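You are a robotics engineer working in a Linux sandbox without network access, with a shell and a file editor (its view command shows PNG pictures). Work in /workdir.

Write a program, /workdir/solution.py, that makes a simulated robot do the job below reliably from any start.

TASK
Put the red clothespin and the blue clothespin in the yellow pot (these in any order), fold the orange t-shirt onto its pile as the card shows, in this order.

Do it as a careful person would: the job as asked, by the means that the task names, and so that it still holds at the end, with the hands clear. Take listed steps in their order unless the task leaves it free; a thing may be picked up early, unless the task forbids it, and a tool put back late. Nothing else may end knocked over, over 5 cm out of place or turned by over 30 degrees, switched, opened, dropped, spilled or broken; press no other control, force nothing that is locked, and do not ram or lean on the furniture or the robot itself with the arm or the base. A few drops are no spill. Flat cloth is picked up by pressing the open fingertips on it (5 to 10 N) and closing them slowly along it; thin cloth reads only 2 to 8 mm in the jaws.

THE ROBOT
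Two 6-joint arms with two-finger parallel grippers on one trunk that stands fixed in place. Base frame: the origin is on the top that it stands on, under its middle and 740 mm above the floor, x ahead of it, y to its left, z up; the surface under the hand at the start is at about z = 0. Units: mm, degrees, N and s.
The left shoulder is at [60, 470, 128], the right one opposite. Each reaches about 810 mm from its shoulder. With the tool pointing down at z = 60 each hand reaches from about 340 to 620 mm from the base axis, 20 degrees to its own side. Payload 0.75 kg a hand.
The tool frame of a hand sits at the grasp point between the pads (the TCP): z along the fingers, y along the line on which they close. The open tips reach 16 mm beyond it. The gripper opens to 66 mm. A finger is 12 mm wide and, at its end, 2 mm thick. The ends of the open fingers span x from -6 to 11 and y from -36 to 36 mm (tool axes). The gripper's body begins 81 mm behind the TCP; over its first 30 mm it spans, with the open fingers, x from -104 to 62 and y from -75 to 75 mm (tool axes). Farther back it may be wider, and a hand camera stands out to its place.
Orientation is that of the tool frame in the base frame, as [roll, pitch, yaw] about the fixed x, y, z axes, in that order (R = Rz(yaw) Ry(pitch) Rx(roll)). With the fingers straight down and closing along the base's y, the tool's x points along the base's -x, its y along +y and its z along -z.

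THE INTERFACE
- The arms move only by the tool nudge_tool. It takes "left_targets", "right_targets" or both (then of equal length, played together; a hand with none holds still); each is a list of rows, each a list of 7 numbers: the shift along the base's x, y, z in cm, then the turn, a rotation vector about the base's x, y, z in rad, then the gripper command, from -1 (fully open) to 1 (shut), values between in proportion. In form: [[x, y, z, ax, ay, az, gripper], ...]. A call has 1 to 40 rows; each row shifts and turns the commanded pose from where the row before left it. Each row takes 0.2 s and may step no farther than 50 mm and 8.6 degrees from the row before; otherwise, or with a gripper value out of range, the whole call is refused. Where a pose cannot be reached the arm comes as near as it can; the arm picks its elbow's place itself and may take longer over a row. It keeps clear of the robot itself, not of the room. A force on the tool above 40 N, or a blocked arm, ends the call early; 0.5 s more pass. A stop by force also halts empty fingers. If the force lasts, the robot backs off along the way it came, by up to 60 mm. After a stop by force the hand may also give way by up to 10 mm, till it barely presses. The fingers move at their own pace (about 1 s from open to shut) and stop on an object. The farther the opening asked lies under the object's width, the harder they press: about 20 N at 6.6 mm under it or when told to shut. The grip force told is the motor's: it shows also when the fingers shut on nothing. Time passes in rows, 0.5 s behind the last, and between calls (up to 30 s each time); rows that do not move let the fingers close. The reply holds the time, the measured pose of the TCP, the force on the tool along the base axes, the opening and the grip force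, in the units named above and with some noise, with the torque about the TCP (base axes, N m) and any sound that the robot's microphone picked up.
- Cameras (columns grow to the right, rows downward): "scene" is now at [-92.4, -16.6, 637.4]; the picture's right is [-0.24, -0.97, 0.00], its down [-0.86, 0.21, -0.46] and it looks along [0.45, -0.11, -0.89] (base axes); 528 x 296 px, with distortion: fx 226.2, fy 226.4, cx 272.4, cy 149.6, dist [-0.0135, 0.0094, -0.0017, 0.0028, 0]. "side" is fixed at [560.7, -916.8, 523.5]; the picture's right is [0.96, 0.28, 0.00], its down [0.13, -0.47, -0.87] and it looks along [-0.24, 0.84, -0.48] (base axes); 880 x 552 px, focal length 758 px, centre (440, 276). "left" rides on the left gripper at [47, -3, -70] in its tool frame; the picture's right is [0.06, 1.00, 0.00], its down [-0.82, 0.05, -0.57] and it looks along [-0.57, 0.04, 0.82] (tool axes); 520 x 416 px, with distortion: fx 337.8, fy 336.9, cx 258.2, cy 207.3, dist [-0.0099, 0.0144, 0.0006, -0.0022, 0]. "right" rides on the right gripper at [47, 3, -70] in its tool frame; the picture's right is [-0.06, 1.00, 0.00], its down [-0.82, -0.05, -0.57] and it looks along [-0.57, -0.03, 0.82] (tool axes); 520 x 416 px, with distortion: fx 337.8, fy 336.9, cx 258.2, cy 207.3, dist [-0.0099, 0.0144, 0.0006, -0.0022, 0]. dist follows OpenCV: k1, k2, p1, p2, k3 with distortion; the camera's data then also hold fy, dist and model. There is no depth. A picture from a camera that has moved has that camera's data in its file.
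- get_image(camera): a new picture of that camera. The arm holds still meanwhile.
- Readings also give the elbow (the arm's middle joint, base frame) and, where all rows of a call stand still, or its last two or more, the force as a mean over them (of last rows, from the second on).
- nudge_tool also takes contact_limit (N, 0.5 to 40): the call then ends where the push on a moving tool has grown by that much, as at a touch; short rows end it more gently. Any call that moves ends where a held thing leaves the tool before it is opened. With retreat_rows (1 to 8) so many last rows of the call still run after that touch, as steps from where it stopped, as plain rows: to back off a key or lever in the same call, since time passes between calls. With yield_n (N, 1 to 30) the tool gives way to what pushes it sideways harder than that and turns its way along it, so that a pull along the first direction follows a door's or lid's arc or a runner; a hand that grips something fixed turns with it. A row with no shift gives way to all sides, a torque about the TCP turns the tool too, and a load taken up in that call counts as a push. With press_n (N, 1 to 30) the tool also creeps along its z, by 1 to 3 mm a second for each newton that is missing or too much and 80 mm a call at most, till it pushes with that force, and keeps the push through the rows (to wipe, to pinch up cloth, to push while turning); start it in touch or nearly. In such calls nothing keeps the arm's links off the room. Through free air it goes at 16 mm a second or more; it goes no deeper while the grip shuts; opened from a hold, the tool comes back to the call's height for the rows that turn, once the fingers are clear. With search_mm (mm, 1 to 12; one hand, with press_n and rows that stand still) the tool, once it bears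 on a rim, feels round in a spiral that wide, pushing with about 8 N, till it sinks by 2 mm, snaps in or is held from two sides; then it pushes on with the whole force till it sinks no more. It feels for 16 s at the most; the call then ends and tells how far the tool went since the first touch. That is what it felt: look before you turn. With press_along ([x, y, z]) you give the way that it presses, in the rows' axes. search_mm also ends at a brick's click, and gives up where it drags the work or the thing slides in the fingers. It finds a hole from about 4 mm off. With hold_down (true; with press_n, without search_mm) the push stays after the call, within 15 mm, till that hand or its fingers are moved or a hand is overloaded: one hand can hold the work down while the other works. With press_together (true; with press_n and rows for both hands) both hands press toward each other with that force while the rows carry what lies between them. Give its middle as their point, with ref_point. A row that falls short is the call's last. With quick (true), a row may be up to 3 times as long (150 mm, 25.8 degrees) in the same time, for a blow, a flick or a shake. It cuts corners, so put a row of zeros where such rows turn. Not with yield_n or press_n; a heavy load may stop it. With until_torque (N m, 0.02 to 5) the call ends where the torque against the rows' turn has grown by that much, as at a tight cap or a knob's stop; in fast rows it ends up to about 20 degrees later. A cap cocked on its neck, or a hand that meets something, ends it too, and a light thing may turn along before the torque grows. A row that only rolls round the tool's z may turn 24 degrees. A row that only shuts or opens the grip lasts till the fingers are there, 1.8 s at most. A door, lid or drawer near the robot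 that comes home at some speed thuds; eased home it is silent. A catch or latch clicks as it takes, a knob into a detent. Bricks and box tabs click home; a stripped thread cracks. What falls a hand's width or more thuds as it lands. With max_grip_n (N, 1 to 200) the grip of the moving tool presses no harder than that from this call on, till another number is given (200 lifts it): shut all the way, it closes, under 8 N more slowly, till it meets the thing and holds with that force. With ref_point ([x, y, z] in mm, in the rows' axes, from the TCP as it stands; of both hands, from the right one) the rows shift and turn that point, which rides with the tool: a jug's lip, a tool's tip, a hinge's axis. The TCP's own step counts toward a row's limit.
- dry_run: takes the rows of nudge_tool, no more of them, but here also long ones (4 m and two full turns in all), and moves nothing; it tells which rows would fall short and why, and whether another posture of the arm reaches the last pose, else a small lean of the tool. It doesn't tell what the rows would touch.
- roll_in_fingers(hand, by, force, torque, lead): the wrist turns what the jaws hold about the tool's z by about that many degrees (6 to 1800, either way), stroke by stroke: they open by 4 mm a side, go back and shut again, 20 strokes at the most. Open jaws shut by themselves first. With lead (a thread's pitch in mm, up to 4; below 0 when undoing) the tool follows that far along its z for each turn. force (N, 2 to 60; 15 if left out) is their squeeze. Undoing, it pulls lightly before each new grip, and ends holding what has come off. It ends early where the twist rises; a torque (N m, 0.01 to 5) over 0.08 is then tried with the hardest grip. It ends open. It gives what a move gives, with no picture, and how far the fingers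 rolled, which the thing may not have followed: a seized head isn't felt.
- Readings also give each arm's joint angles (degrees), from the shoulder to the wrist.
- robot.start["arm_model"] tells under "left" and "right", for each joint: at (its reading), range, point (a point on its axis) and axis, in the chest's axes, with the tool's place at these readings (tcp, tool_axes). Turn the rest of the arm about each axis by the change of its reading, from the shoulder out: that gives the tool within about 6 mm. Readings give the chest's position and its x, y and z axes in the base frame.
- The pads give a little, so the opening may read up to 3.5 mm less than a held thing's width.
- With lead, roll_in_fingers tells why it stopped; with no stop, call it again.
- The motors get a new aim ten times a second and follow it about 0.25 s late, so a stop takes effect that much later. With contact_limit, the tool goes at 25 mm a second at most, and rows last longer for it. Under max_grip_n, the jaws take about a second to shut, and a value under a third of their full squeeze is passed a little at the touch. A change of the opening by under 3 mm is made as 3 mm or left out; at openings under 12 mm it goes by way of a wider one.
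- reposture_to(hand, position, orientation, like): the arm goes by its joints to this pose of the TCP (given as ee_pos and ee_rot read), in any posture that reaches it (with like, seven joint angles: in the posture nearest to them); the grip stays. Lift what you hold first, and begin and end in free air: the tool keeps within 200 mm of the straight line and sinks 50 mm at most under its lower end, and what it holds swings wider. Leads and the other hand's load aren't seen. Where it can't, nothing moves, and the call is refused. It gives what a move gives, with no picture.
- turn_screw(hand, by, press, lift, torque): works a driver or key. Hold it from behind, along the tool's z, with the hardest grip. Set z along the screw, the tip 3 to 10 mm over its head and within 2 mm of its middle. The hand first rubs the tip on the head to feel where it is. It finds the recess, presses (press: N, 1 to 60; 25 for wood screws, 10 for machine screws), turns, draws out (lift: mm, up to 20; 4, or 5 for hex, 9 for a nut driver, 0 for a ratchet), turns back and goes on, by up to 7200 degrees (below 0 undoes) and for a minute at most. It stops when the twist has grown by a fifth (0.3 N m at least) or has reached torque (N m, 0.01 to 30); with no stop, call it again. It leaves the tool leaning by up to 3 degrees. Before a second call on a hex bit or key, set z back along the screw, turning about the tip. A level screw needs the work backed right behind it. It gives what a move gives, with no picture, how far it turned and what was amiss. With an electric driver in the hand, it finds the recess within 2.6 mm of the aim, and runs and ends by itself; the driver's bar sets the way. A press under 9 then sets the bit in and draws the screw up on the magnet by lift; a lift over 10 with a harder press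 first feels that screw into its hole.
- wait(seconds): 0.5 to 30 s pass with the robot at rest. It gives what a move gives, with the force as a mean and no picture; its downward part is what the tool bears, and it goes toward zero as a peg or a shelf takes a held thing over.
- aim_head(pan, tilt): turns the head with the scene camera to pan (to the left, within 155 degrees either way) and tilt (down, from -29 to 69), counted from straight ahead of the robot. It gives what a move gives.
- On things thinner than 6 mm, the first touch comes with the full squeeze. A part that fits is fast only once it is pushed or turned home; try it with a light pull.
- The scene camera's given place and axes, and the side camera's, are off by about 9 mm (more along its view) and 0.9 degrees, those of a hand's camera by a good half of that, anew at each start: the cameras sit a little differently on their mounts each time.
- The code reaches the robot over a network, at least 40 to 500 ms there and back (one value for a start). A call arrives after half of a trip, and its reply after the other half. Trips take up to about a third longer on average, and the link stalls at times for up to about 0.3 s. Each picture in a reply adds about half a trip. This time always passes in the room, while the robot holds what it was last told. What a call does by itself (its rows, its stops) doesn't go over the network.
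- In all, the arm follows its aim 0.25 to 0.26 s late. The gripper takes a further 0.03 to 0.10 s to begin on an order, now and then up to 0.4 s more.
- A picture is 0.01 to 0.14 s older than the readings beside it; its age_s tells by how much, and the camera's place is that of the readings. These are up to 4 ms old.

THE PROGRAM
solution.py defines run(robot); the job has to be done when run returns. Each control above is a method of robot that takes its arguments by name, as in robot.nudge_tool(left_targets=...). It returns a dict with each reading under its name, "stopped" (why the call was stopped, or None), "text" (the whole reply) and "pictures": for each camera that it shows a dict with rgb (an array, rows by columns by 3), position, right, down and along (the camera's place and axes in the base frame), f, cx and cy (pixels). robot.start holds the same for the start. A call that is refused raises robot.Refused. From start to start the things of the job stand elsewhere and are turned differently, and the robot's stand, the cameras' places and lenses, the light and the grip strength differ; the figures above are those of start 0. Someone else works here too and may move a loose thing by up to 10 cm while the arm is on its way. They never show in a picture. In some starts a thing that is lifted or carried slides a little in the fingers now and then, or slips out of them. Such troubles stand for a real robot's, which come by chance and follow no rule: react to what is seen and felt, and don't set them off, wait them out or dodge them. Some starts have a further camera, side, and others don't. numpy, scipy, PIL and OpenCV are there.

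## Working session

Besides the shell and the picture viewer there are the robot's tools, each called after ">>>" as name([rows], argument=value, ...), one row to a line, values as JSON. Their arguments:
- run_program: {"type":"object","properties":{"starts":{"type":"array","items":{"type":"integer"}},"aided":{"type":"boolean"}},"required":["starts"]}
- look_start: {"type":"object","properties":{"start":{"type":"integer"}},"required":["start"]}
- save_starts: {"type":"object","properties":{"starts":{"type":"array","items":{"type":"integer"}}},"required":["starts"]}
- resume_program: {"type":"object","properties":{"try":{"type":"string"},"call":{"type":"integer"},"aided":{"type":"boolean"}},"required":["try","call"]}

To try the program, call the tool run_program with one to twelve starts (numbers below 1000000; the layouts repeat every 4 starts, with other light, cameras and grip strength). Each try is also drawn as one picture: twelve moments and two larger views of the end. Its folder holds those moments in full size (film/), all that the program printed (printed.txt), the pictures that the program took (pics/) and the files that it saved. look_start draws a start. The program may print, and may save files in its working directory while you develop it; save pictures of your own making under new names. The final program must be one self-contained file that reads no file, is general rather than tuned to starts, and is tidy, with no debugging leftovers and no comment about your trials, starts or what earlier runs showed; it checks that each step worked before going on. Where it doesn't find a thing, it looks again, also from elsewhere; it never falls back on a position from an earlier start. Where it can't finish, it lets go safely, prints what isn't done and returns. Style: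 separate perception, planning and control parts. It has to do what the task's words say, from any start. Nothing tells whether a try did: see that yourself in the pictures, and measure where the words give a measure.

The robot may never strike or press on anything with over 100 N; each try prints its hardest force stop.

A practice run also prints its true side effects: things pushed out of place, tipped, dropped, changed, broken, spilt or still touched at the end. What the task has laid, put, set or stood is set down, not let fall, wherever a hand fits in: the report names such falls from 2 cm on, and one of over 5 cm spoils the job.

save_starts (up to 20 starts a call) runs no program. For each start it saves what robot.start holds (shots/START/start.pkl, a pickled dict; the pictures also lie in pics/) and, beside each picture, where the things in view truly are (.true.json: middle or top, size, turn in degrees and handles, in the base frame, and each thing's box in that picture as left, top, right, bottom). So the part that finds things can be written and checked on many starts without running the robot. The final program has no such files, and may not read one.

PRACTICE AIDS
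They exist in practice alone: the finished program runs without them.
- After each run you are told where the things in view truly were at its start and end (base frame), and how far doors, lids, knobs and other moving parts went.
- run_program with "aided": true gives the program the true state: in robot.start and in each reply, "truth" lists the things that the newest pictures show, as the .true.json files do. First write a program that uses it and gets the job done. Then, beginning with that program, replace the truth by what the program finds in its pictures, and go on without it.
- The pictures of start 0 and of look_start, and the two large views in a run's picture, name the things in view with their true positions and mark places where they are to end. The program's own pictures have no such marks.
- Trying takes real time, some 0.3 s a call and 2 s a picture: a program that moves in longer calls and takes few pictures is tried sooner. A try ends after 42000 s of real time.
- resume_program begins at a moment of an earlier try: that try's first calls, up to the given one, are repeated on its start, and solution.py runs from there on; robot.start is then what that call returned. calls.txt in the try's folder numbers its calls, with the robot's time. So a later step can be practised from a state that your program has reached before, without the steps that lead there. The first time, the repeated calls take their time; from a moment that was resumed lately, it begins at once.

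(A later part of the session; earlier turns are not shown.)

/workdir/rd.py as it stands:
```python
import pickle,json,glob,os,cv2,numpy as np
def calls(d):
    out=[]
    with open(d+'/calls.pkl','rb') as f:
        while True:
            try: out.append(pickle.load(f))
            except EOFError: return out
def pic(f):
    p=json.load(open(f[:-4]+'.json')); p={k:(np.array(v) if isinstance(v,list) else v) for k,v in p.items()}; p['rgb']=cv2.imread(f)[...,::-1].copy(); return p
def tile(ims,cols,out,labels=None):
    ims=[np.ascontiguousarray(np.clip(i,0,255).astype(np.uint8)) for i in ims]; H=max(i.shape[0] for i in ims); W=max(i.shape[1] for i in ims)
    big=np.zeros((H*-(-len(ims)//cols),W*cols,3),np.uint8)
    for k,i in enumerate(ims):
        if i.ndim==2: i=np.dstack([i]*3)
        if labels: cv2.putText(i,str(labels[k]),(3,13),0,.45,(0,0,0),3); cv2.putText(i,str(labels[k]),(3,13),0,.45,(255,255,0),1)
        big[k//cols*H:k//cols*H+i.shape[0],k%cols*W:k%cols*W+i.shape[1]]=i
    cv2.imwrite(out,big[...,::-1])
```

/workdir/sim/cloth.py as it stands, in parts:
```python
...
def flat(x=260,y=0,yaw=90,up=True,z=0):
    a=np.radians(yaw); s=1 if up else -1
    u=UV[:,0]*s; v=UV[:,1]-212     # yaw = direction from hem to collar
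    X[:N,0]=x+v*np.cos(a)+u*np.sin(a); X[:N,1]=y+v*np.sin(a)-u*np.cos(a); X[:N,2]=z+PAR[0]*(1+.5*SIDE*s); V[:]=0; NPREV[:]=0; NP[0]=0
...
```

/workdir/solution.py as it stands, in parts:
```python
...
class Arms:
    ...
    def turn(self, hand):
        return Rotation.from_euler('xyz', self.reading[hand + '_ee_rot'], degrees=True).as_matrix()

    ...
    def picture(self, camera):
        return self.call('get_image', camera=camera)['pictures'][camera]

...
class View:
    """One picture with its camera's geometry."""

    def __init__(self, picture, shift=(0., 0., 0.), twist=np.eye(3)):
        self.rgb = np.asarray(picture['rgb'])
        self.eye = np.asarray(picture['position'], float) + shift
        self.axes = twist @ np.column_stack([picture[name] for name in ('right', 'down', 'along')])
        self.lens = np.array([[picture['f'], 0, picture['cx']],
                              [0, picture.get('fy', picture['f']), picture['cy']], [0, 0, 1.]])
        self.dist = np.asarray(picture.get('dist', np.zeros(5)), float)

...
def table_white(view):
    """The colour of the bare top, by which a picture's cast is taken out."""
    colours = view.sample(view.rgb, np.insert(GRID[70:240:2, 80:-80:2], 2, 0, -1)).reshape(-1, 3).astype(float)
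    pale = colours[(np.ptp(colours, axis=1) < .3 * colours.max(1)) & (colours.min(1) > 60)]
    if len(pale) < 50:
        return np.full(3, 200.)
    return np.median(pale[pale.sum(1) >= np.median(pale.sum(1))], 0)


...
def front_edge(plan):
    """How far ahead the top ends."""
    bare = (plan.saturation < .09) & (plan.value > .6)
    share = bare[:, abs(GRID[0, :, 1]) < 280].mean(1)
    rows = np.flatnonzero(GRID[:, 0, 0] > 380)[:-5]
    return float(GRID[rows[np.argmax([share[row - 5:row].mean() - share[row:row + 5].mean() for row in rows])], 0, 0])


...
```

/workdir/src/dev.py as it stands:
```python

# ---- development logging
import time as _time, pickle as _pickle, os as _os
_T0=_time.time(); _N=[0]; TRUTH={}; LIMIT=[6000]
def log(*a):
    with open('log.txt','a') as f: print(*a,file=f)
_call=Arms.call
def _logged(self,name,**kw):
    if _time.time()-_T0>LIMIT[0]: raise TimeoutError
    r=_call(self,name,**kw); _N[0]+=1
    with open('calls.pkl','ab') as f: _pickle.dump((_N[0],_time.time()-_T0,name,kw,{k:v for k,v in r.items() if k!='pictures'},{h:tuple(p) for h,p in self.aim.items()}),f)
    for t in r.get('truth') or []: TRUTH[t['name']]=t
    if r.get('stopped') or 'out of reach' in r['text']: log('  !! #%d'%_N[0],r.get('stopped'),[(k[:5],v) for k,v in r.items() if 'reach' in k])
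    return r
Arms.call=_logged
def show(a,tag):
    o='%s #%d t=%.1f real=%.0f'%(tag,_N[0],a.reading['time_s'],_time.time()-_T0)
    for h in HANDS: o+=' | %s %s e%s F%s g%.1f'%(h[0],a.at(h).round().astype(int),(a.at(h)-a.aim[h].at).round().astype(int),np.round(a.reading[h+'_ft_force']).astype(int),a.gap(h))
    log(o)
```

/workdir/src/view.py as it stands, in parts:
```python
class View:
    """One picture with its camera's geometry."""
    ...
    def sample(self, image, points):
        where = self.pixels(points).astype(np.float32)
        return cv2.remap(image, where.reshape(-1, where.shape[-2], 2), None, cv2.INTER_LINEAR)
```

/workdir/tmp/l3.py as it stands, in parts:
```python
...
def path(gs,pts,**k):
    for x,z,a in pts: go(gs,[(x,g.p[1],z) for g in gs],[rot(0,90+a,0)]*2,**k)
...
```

View /workdir/tmp/a.png

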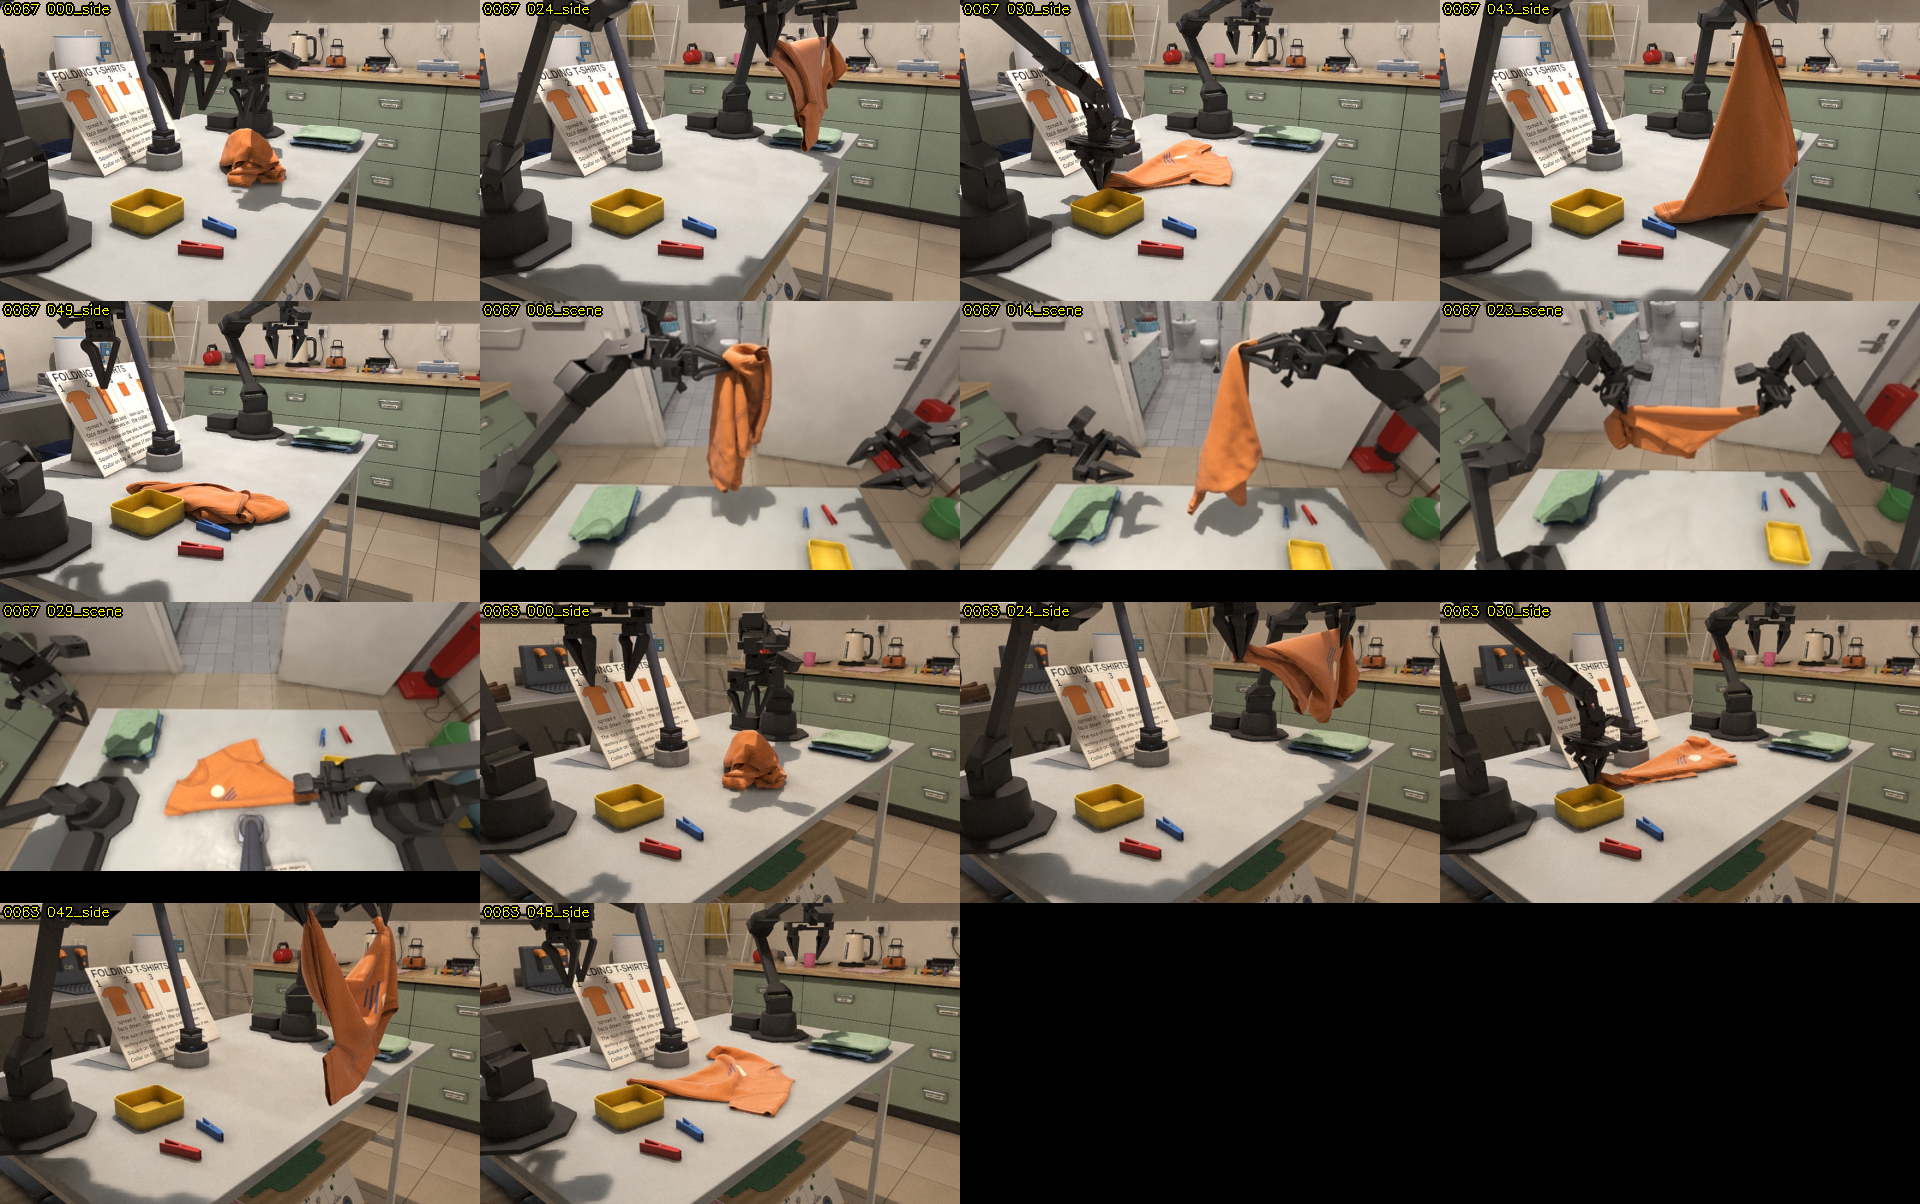

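```bash
cd /workdir && cat > tmp/v1.py <<'E'
import sys,re; sys.path.insert(0,'.')
from rd import *
exec(open('src/control.py').read()+open('src/view.py').read())
G=np.insert(np.stack(np.mgrid[540:0:-2,340:-340:-2],-1).astype(float),2,8,-1); ims=[];lab=[]
for i in range(12):
    d=f'runs/006_start{i}'; fs=sorted(glob.glob(d+'/pics/*_side.png'))
    for f in fs[2:3]+fs[4:5]:
        n=int(os.path.basename(f)[:3])-1; v=View(pic(d+'/pics/%03d_scene.png'%n)); ims.append(v.sample(v.rgb,G)); lab.append(f'{i}:{n}')
tile(ims,6,'tmp/a.png',lab)
E
./py tmp/v1.py
```

```text
(no output)
```

View /workdir/tmp/a.png

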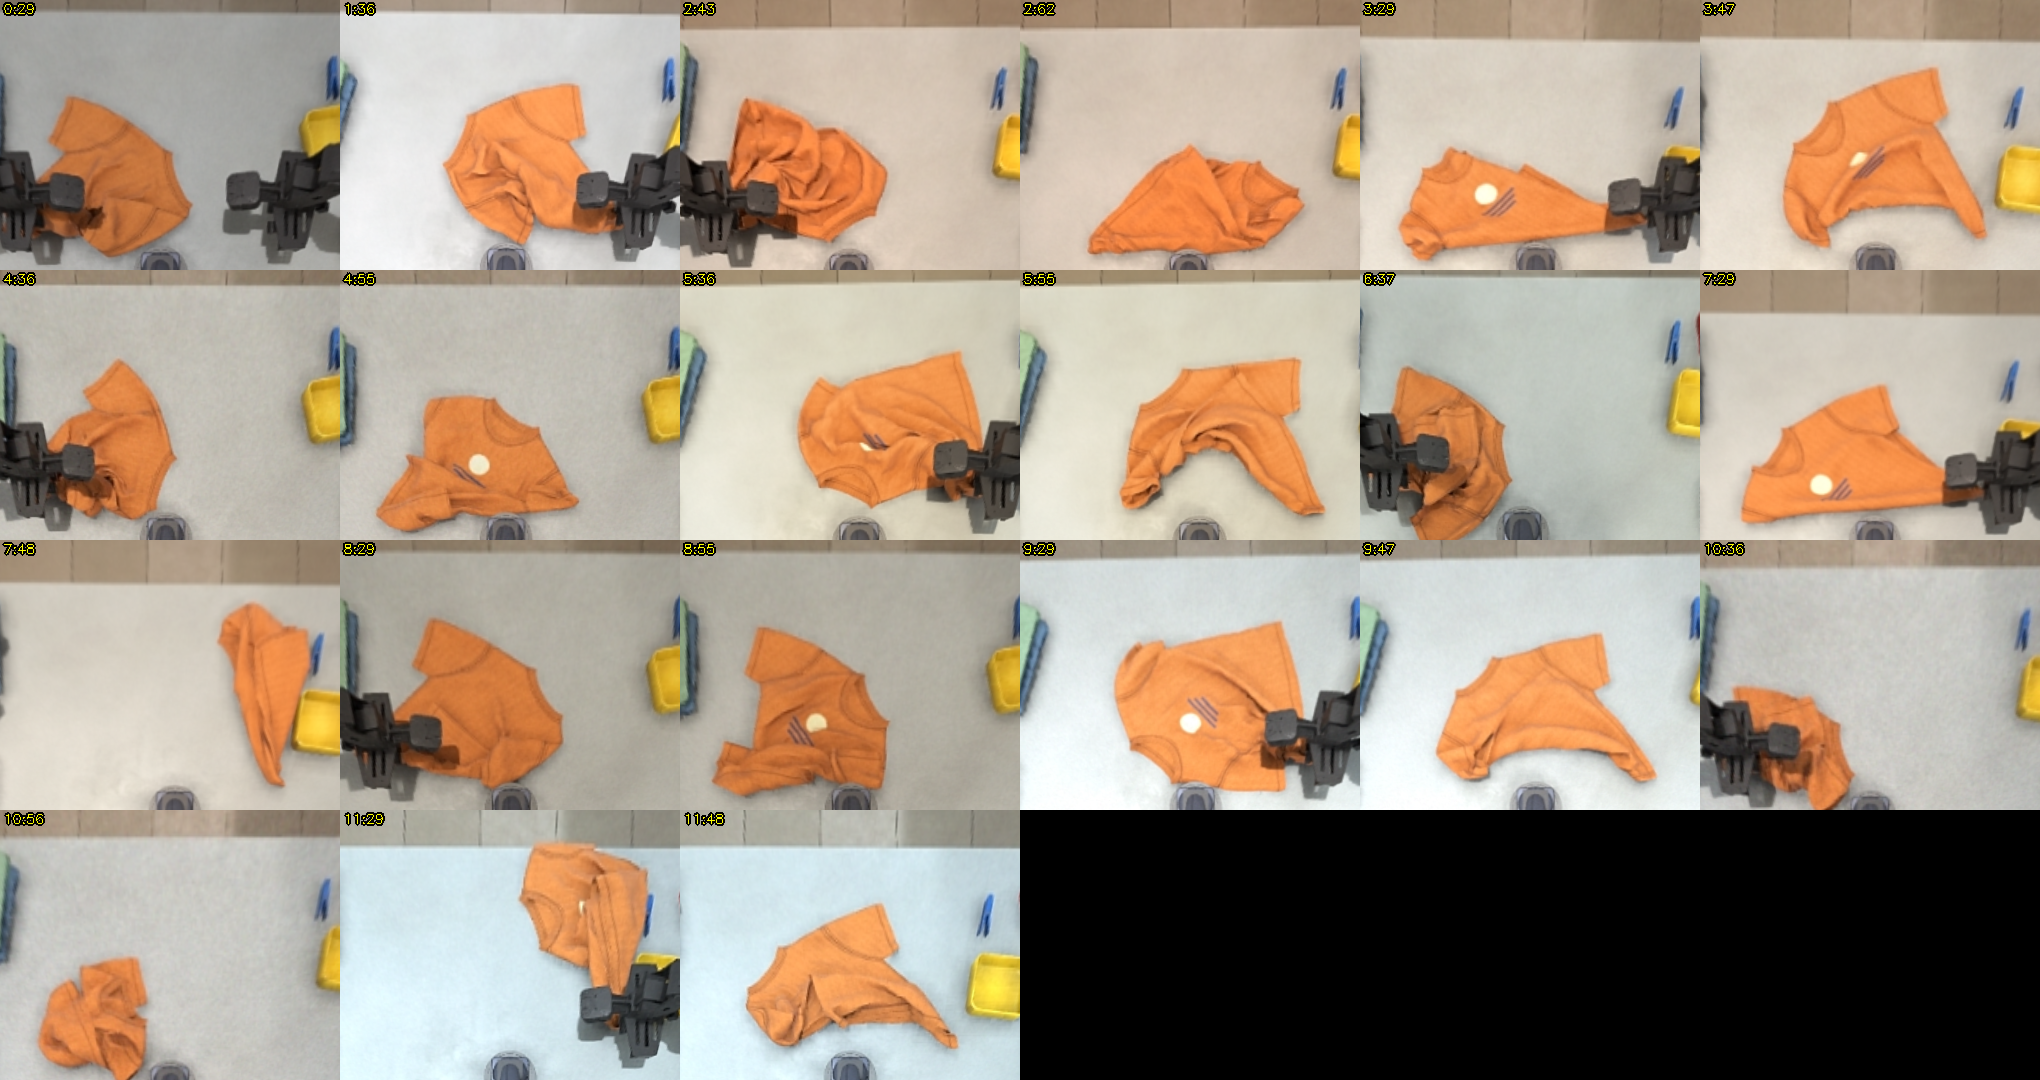

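```bash
cd /workdir && cat > tmp/v1.py <<'E'
import sys,re; sys.path.insert(0,'.')
from rd import *
exec(open('src/control.py').read()+open('src/view.py').read())
G=np.insert(np.stack(np.mgrid[540:0:-1,300:-300:-1],-1).astype(float),2,8,-1); ims=[];lab=[]
for d in ('009','011','012','015','019'):
    fs=sorted(glob.glob(f'runs/{d}_start9/pics/*_scene.png')); print(d,[os.path.basename(f)[:3] for f in fs])
for d,k in (('009',-1),('011',2),('012',2),('015',2),('019',-1)):
    f=sorted(glob.glob(f'runs/{d}_start9/pics/*_scene.png'))[k]; v=View(pic(f)); ims.append(v.sample(v.rgb,G)); lab.append(f[5:8]+f[-14:-9])
tile(ims,3,'tmp/a.png',lab)
E
./py tmp/v1.py
```

```text
009 ['027', '032', '035']
011 ['059', '064', '079', '085', '107', '113']
012 ['085', '106']
015 ['106', '118', '121', '129']
019 ['123', '132']Traceback (most recent call last):
  File "/workdir/tmp/v1.py", line 8, in <module>
    f=sorted(glob.glob(f'runs/{d}_start9/pics/*_scene.png'))[k]; v=View(pic(f)); ims.append(v.sample(v.rgb,G)); lab.append(f[5:8]+f[-14:-9])
      ~~~~~~~~~~~~~~~~~~~~~~~~~~~~~~~~~~~~~~~~~~~~~~~~~~~~~~^^^
IndexError: list index out of range
```

View /workdir/tmp/a.png

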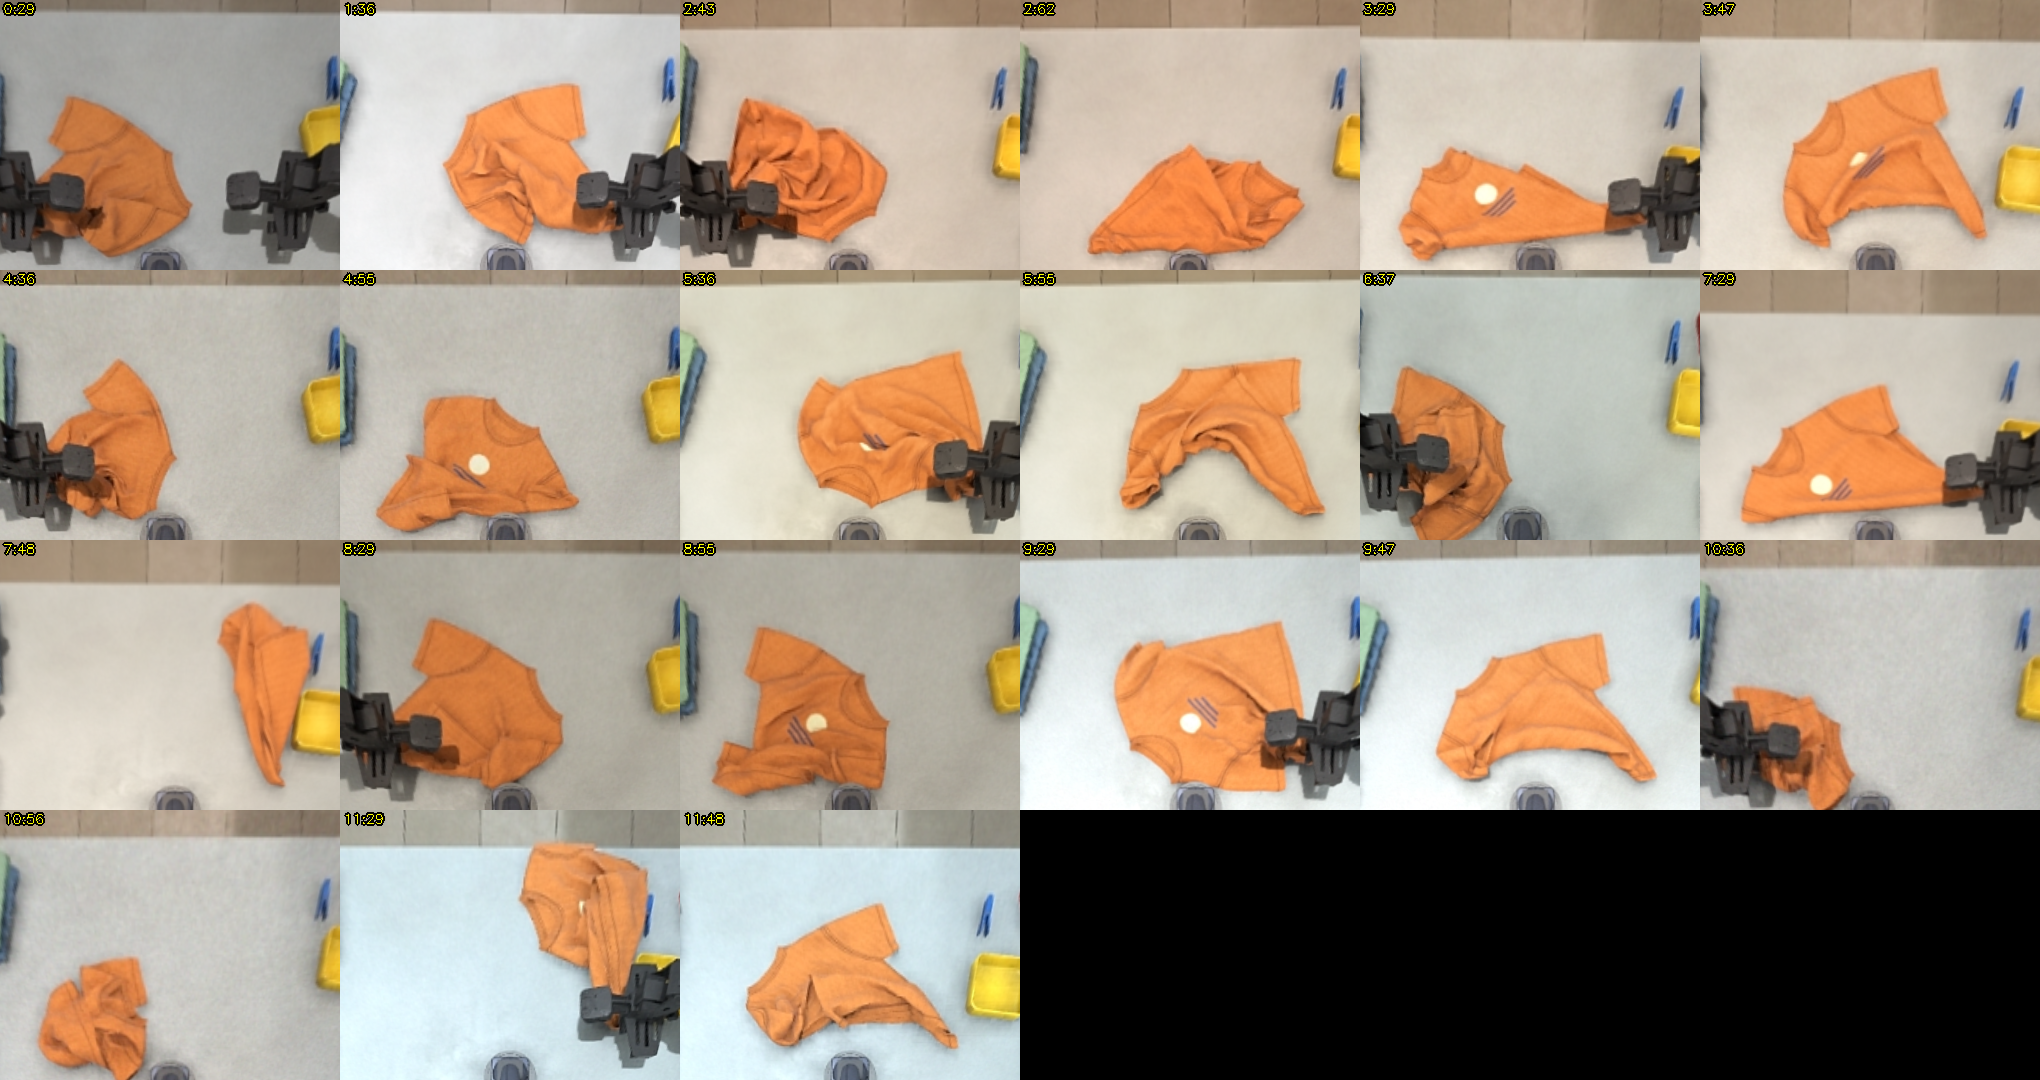

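```bash
cd /workdir && cat > tmp/v1.py <<'E'
import sys,re; sys.path.insert(0,'.')
from rd import *
exec(open('src/control.py').read()+open('src/view.py').read())
G=np.insert(np.stack(np.mgrid[540:0:-1.2,300:-300:-1.2],-1).astype(float),2,8,-1); ims=[];lab=[]
for d,k in (('009',-1),('011',0),('012',0),('012',1),('015',0),('019',-1)):
    f=sorted(glob.glob(f'runs/{d}_start9/pics/*_scene.png'))[k]; v=View(pic(f)); ims.append(v.sample(v.rgb,G)); lab.append(f[5:8]+f[-14:-9])
tile(ims,3,'tmp/a.png',lab)
E
./py tmp/v1.py
```

```text
(no output)
```

View /workdir/tmp/a.png

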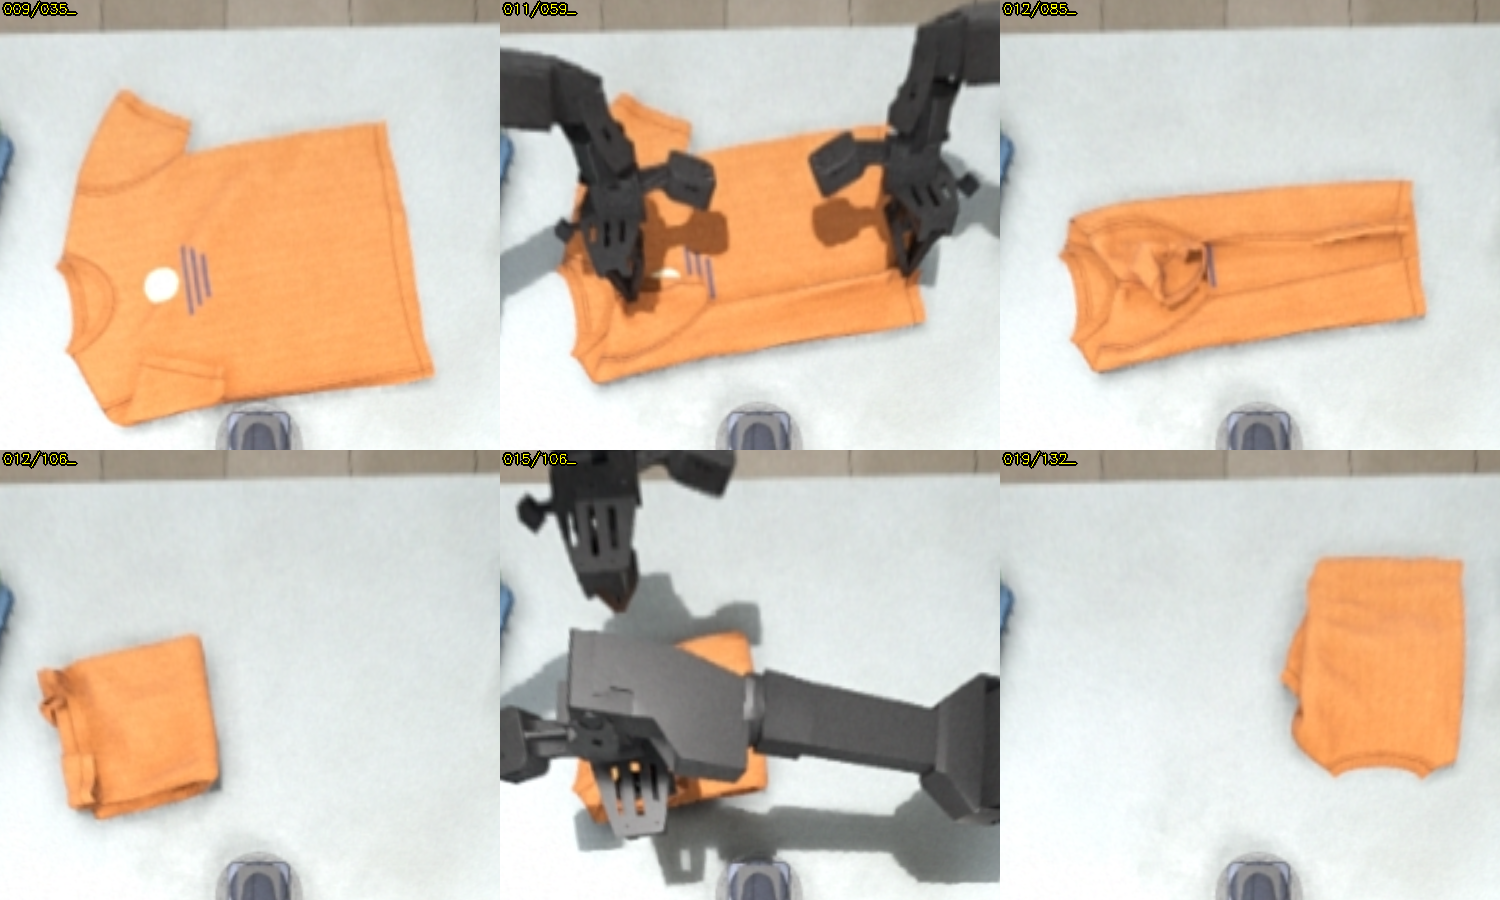

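```bash
cd /workdir && mkdir -p old && cp -r src old/src_ctx4
mkdir -p p && cat > p/1geometry.py <<'E'
"""Puts the two clothespins in the pot, then folds the orange t-shirt onto its pile.

The shirt is unfolded by hanging it from its tips, laid out face down between pot and pile, and
folded as on the card. Only one hand reaches the pile, so the pile is slid to where both hands can
lay the folded shirt on it, and slid back afterwards. Units: mm, degrees and N, in the base frame.
"""
import math
from collections import namedtuple

import cv2
import numpy as np
from scipy.optimize import least_squares
from scipy.spatial import cKDTree
from scipy.spatial.transform import Rotation

# ================================================================ geometry

UP = np.array([0., 0., 1.])
AHEAD, LEFT = np.eye(2)


def norm(vector):
    return float(np.linalg.norm(vector))


def unit(vector):
    return np.asarray(vector, float) / max(norm(vector), 1e-9)


def heading(vector):
    return math.degrees(math.atan2(vector[1], vector[0]))


def compass(degrees):
    return np.array([math.cos(math.radians(degrees)), math.sin(math.radians(degrees))])


def turned(vector):
    """A level direction, turned a quarter to the left."""
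    return np.array([-vector[1], vector[0]])


def wrap(degrees, period=360.):
    return (degrees + period / 2) % period - period / 2


def point(xy, z):
    return np.array([xy[0], xy[1], z], float)


def spun(vector):
    """The matrix of a rotation vector."""
    return cv2.Rodrigues(np.asarray(vector, float))[0]


def twist_between(first, second):
    return Rotation.from_matrix(second @ first.T).as_rotvec()


class Frame(namedtuple('Frame', 'origin up')):
    """A shirt's own axes on the top: v runs along up from the hem's middle, u to the right of it."""

    @property
    def across(self):
        return -turned(self.up)

    def way(self, *uv):
        return np.reshape(uv, (-1, 2)).squeeze() @ np.array([self.across, self.up])

    def place(self, *uv):
        return self.origin + self.way(*uv)

    def local(self, points):
        return (points - self.origin) @ np.array([self.across, self.up]).T


class Box(namedtuple('Box', 'middle axis length width')):
    def corners(self):
        return np.array([self.middle + along * self.axis * self.length / 2 + across * turned(self.axis) * self.width / 2
                         for along, across in ((1, 1), (1, -1), (-1, -1), (-1, 1))])

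    def beyond(self, points):
        """How far points lie outside the box; below zero inside it."""
        local = np.abs((points - self.middle) @ np.array([self.axis, turned(self.axis)]).T)
        return (local - [self.length / 2, self.width / 2]).max(-1)

    def facing(self, way):
        """The same box, described by the axis nearest to a direction."""
        if abs(self.axis @ way) < abs(turned(self.axis) @ way):
            return Box(self.middle, turned(self.axis), self.width, self.length).facing(way)
        return self._replace(axis=self.axis * math.copysign(1, self.axis @ way))


E
cat > p/2perception.py <<'E'
# ================================================================ perception

CELL = 2.
GRID = np.array([-80., -660.]) + CELL * np.stack(np.mgrid[:350, :660], -1)
COLOURS = {'orange': (11, 35, .36), 'yellow': (37, 68, .4), 'red': (-20, 10, .36),
           'blue': (195, 245, .32), 'green': (80, 175, .09)}    # hue from, hue to, least saturation
PIN_HEIGHT, POT_HEIGHT, PILE_HEIGHT = 17., 40., 42.

# Half of the spread shirt's outline as (u, v): each part with the corner at which it ends.
HALF_OUTLINE = (('hem', (156, 0)), ('side', (157, 247)), ('armpit', (194, 238)), ('cuff', (248, 315)),
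                ('sleeve', (146, 382)), ('shoulder', (52, 425)), ('neck', (0, 416)))
SHIRT_LENGTH = 425.
CHEST_PRINT = (0., 308.)

Fit = namedtuple('Fit', 'frame score seen')     # seen: the share of each (part, side) found in the picture


class View:
    """One picture with its camera's geometry."""

    def __init__(self, picture, shift=(0., 0., 0.), twist=np.eye(3)):
        self.rgb = np.asarray(picture['rgb'])
        self.eye = np.asarray(picture['position'], float) + shift
        self.axes = twist @ np.column_stack([picture[name] for name in ('right', 'down', 'along')])
        self.lens = np.array([[picture['f'], 0, picture['cx']],
                              [0, picture.get('fy', picture['f']), picture['cy']], [0, 0, 1.]])
        self.dist = np.asarray(picture.get('dist', np.zeros(5)), float)

    def pixels(self, points):
        local = (np.asarray(points, float) - self.eye) @ self.axes
        x, y = np.moveaxis(np.clip(local[..., :2] / np.maximum(local[..., 2:], 1e-3), -2.5, 2.5), -1, 0)
        k1, k2, p1, p2, k3 = self.dist
        r2 = x * x + y * y
        radial = 1 + r2 * (k1 + r2 * (k2 + r2 * k3))
        bent = np.stack([x * radial + 2 * p1 * x * y + p2 * (r2 + 2 * x * x),
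                         y * radial + p1 * (r2 + 2 * y * y) + 2 * p2 * x * y], -1)
        return bent * np.diag(self.lens)[:2] + self.lens[:2, 2]

    def sample(self, image, points):
        return cv2.remap(image, self.pixels(points).astype(np.float32), None, cv2.INTER_LINEAR)

    def table_white(self):
        """The colour of the bare top, by which a picture's cast is taken out."""
        colours = self.sample(self.rgb, np.insert(GRID[70:240:2, 80:-80:2], 2, 0, -1)).reshape(-1, 3).astype(float)
        pale = colours[(np.ptp(colours, axis=1) < .3 * colours.max(1)) & (colours.min(1) > 60)]
        if len(pale) < 50:
            return np.full(3, 200.)
        return np.median(pale[pale.sum(1) >= np.median(pale.sum(1))], 0)


class Sheet:
    """A picture redrawn on a plane, true to scale for things in that plane."""

    def __init__(self, view, white, points):
        rgb = view.sample((view.rgb / white).astype(np.float32), points)
        hue, self.saturation, self.value = cv2.split(cv2.cvtColor(rgb, cv2.COLOR_RGB2HSV))
        self.hue = wrap(hue - 120) + 120

    def mask(self, colour):
        first, last, least = COLOURS[colour]
        return (self.hue > first) & (self.hue < last) & (self.saturation > least) & (self.value > .12)


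def grown(mask, by):
    size = 2 * int(round(abs(by) / CELL)) + 1
    change = cv2.dilate if by > 0 else cv2.erode
    return change(mask.astype(np.uint8), cv2.getStructuringElement(cv2.MORPH_ELLIPSE, (size, size))) > 0


def patches(mask):
    """The largest connected parts of a mask, largest first."""
    count, labels, stats, _ = cv2.connectedComponentsWithStats(mask.astype(np.uint8))
    return [labels == 1 + index for index in np.argsort(-stats[1:count, cv2.CC_STAT_AREA])[:6]]


def area(mask):
    return mask.sum() * CELL ** 2


def solid(mask, least):
    """The largest patch of a mask without specks and holes, or None if it is under an area."""
    for patch in patches(grown(grown(grown(mask, -2), 4), -2))[:1]:
        rim = cv2.findContours(patch.astype(np.uint8), cv2.RETR_EXTERNAL, cv2.CHAIN_APPROX_SIMPLE)[0]
        whole = cv2.fillPoly(np.zeros(patch.shape, np.uint8), rim, 1) > 0
        if area(whole) > least:
            return whole
    return None


def rim_of(mask):
    """The points of a patch's outline with their outward directions."""
    rim = max(cv2.findContours(mask.astype(np.uint8), cv2.RETR_EXTERNAL, cv2.CHAIN_APPROX_NONE)[0], key=len)
    columns, rows = rim[::2, 0].T
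    slope = np.stack(np.gradient(cv2.GaussianBlur(mask.astype(np.float32), (0, 0), 2.)), -1)[rows, columns]
    normals = -slope / np.maximum(np.linalg.norm(slope, axis=1, keepdims=True), 1e-6)
    return GRID[rows, columns] + normals * CELL / 2, normals


def box_of(mask):
    """The box along a patch's straight sides; round corners and small bumps do not count."""
    points, normals = rim_of(mask)
    angles = np.degrees(np.arctan2(normals[:, 1], normals[:, 0]))
    angle = max(range(90), key=lambda tried: np.sum(np.abs(wrap(angles - tried, 90)) < 10))
    for _ in range(3):
        ways = np.array([compass(angle + quarter) for quarter in (0, 90, 180, 270)])
        sides = [points[normals @ way > .9] if np.sum(normals @ way > .9) > 3 else points for way in ways]
        reach = [np.percentile(side @ way, 60) for side, way in zip(sides, ways)]
        moments = np.zeros(2)
        for side, way, far in zip(sides, ways, reach):
            near = side[np.abs(side @ way - far) < 7]
            if len(near) > 3:
                along, out = (near - near.mean(0)) @ turned(way), (near - near.mean(0)) @ way
                moments += along @ along, -along @ out
        angle += heading(moments)
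    middle = ways[0] * (reach[0] - reach[2]) / 2 + ways[1] * (reach[1] - reach[3]) / 2
    return Box(middle, ways[0], reach[0] + reach[2], reach[1] + reach[3])


def shirt_model(step=6.):
    """Points along the spread shirt's outline, their outward directions, their parts, and the polygon."""
    points, normals, parts = [], [], []
    corners = np.array([(0, 0)] + [corner for _, corner in HALF_OUTLINE], float)
    for side in (1, -1):
        for (part, _), start, end in zip(HALF_OUTLINE, corners, corners[1:]):
            count = round(norm(end - start) / step)
            points += [(start + (end - start) * (index + .5) / count) * (side, 1) for index in range(count)]
            normals += [-turned(unit(end - start)) * (side, 1)] * count
            parts += [(part, side)] * count
    return np.array(points), np.array(normals), parts, np.vstack([corners, corners[-2:0:-1] * (-1, 1)])


MODEL_POINTS, MODEL_NORMALS, MODEL_PARTS, MODEL_POLYGON = shirt_model()


def drawn(polygon):
    cells = np.round((polygon - GRID[0, 0]) / CELL).astype(np.int32)[:, ::-1]
    return cv2.fillPoly(np.zeros(GRID.shape[:2], np.uint8), [cells], 1) > 0


def likely_frames(points, normals, count=14, cell=10., size=140):
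    """Lets each pair of like-facing points of picture and model vote for where the shirt lies."""
    corner = points.mean(0) - cell * size / 2
    middle = np.array([0., SHIRT_LENGTH / 2])
    found = []
    for angle in range(0, 360, 4):
        frame = Frame(np.zeros(2), compass(angle))
        seen, modelled = np.nonzero(normals @ frame.way(MODEL_NORMALS).T > .96)
        cells = ((points[seen] - frame.way(MODEL_POINTS - middle)[modelled] - corner) / cell).astype(int)
        votes = np.bincount(np.clip(cells, 0, size - 1) @ (size, 1), minlength=size * size).reshape(size, size)
        votes = cv2.GaussianBlur(votes.astype(np.float32), (3, 3), .7)
        for _ in range(2):
            row, column = np.unravel_index(votes.argmax(), votes.shape)
            origin = corner + (np.array([row, column]) + .5) * cell - frame.way(middle)
            found.append((votes[row, column], frame._replace(origin=origin)))
            votes[max(row - 4, 0):row + 5, max(column - 4, 0):column + 5] = 0
    frames = []
    for _, frame in sorted(found, key=lambda entry: -entry[0]):
        if not any(frame.up @ kept.up > .985 and norm(frame.place(middle) - kept.place(middle)) < 40 for kept in frames):
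            frames.append(frame)
        if len(frames) == count:
            break
    return frames


def fit_shirt(mask):
    """Lays the model on as much of a patch's outline as lies flat."""
    points, normals = rim_of(mask)
    tree = cKDTree(np.hstack([points, normals * 14]))

    def refined(frame):
        for reach in (18, 14, 11, 9, 8, 8, 8, 8):
            model, ways = frame.place(MODEL_POINTS), frame.way(MODEL_NORMALS)
            misses, nearest = tree.query(np.hstack([model, ways * 14]))
            weights = np.maximum(1 - (misses / reach) ** 2, 0)[:, None]
            levers = model - frame.origin
            effects = np.column_stack([ways, (levers[:, 0] * ways[:, 1] - levers[:, 1] * ways[:, 0]) / 200]) * weights
            offsets = np.sum((points[nearest] - model) * ways * weights, 1)
            change = np.linalg.solve(effects.T @ effects + .3 * np.eye(3), effects.T @ offsets)
            frame = Frame(frame.origin + change[:2], compass(heading(frame.up) + math.degrees(change[2] / 200)))
        outside = area(mask & ~grown(drawn(frame.place(MODEL_POLYGON)), 8))
        score = 6 * np.sum(np.maximum(1 - (misses / 11) ** 2, 0)) - outside / 40
        return Fit(frame, score, {part: np.mean([miss < 11 for miss, name in zip(misses, MODEL_PARTS) if name == part])
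                                  for part in set(MODEL_PARTS)})

    return max(map(refined, likely_frames(points, normals)), key=lambda fit: fit.score)


def tip_of(mask, merit):
    """The point of a patch's outline with most merit, and the direction from there into the cloth."""
    points, _ = rim_of(mask)
    tip = points[np.argmax(merit(points))]
    cloth = GRID[mask]
    return tip, unit(cloth[np.linalg.norm(cloth - tip, axis=1) < 45].mean(0) - tip)


def edges_at(mask, frame, v):
    """The least and greatest u that a patch covers at some v, or None."""
    local = frame.local(GRID[mask])
    row = local[np.abs(local[:, 1] - v) < 5, 0]
    return (row.min(), row.max()) if len(row) else None


class Scene:
    """What one picture shows on the top."""

    def __init__(self, view, edge=None):
        self.view = view
        self.white = view.table_white()
        self.plans = {}
        self.edge = edge or self.front_edge()
        self.top = (GRID[..., 0] > -10) & (GRID[..., 0] < self.edge + 25) & (np.abs(GRID[..., 1]) < 610)

    def plan(self, z):
        if z not in self.plans:
            self.plans[z] = Sheet(self.view, self.white, np.insert(GRID, 2, z, -1))
        return self.plans[z]

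    def footprint(self, colour, *heights):
        """What has a colour at all these heights; so the sides of a thick thing do not widen it."""
        return np.all([self.top] + [self.plan(z).mask(colour) for z in heights], 0)

    def front_edge(self):
        """How far ahead the top ends."""
        bare = (self.plan(0).saturation < .09) & (self.plan(0).value > .6)
        share = bare[:, np.abs(GRID[0, :, 1]) < 280].mean(1)
        rows = np.flatnonzero(GRID[:, 0, 0] > 380)[:-5]
        drops = [share[row - 5:row].mean() - share[row:row + 5].mean() for row in rows]
        return float(GRID[rows[np.argmax(drops)], 0, 0])

    def pot(self):
        mask = solid(self.footprint('yellow', 4, POT_HEIGHT - 2), 4000)
        return None if mask is None else box_of(mask)

    def pile(self):
        mask = solid(self.footprint('green', PILE_HEIGHT - 14, PILE_HEIGHT - 4), 20000)
        return None if mask is None else box_of(mask).facing(AHEAD)

    def pin(self, colour, z=PIN_HEIGHT / 2, within=True):
        mask = self.footprint(colour, z) & within
        for other in ('orange', 'green'):
            large = solid(self.footprint(other, z), 9000)
            if large is not None:
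                mask &= ~grown(large, 12 if other == 'orange' else 24)
        for patch in patches(grown(mask, 4)):
            if 350 < area(patch & mask) < 3200:
                points = GRID[patch & mask]
                axis = np.linalg.eigh(np.cov(points.T))[1][:, 1]
                along, across = ((points - points.mean(0)) @ way for way in (axis, turned(axis)))
                if 45 < np.ptp(along) < 110 and np.ptp(across) < 42:
                    middle = points.mean(0) + axis * (along.min() + along.max()) / 2
                    return Box(middle, axis, np.ptp(along), np.ptp(across))
        return None

    def shirt(self, *heights):
        return solid(self.footprint('orange', *heights), 6000)

    def shows_print(self, frame):
        chest = np.linalg.norm(GRID - frame.place(CHEST_PRINT), axis=-1) < 32
        return area(chest & ~self.plan(4).mask('orange')) > 400

    def hanging_length(self, held):
        """How far the shirt hangs down from a point."""
        way = unit(held[:2] - self.view.eye[:2])
        drop, aside = np.mgrid[0:held[2]:CELL, -170:170:CELL]
        points = held - drop[..., None] * UP + aside[..., None] * point(turned(way), 0)
        mask = solid(Sheet(self.view, self.white, points).mask('orange'), 1000)
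        return 0. if mask is None else float(drop[mask].max())


def find_fingertips(view, at, turn):
    """The pixel of the shut fingers' point, which stands dark against the top; None if unclear."""
    tip, root = view.pixels([at, at - 36 * turn[:, 2]])
    way = unit(tip - root)
    scale = norm(at - view.eye) / view.lens[0, 0]
    along, across = np.mgrid[-70:60, -60:61] / scale
    pixels = (tip + along[..., None] * way + across[..., None] * turned(way)).astype(np.float32)
    light = cv2.remap((view.rgb / view.table_white()).max(2).astype(np.float32), pixels, None, cv2.INTER_CUBIC)
    for threshold in (.42, .36, .3):
        dark = light < threshold
        if not dark[:10].any():
            break
        labels = cv2.connectedComponents(dark.astype(np.uint8))[1]
        finger = labels == np.bincount(labels[:10][dark[:10]]).argmax()
        last = np.flatnonzero(finger.any(1))[-1]
        if 25 < last < 125 and finger[last - 8].sum() <= 26:
            return pixels[last, int(round(np.nonzero(finger[last - 6:last + 1])[1].mean()))]
    return None


def fit_camera(picture, tips, pixels):
    """The shift and turn of a camera that put the fingertips where they were seen."""
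    def camera(change):
        return change[:3], spun(change[3:] / 1000)

    def misses(change):
        seen = (View(picture, *camera(change)).pixels(tips) - pixels).ravel()
        return np.r_[seen / np.sqrt(1 + np.abs(seen) / 2) / 1.2, change[:3] / 8, change[3:] / 14]

    return camera(least_squares(misses, np.zeros(6), x_scale=10, diff_step=None).x)


E
cat > tmp/v2.py <<'E'
import sys,re,time; sys.path.insert(0,'.')
from rd import *
exec(open('p/1geometry.py').read()+open('p/2perception.py').read())
fs=[]
for i in range(12):
    d=f'runs/006_start{i}'; s=sorted(glob.glob(d+'/pics/*_side.png'))
    fs+=[d+'/pics/%03d_scene.png'%(int(os.path.basename(f)[:3])-1) for f in s[2:3]+s[4:5]]
fs.append('runs/009_start9/pics/035_scene.png'); ims=[];lab=[]
for f in fs:
    s=Scene(View(pic(f)),520); m=s.shirt(4); t=time.time(); F=fit_shirt(m); t=time.time()-t
    im=s.view.sample(s.view.rgb,np.insert(GRID,2,4,-1)); cv2.polylines(im,[np.round((F.frame.place(MODEL_POLYGON)-GRID[0,0])/CELL).astype('i4')[:,::-1]],True,(0,0,255))
    ims.append(im[310:40:-1,500:160:-1]); lab.append('%s %d %s'%(f[14:16],F.score,''.join(p[:2]+'+-'[k<0] for (p,k),v in sorted(F.seen.items()) if v>.65)))
print(t); tile(ims,6,'tmp/a.png',lab)
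E
./py tmp/v2.py
```

```text
0.07607626914978027
```

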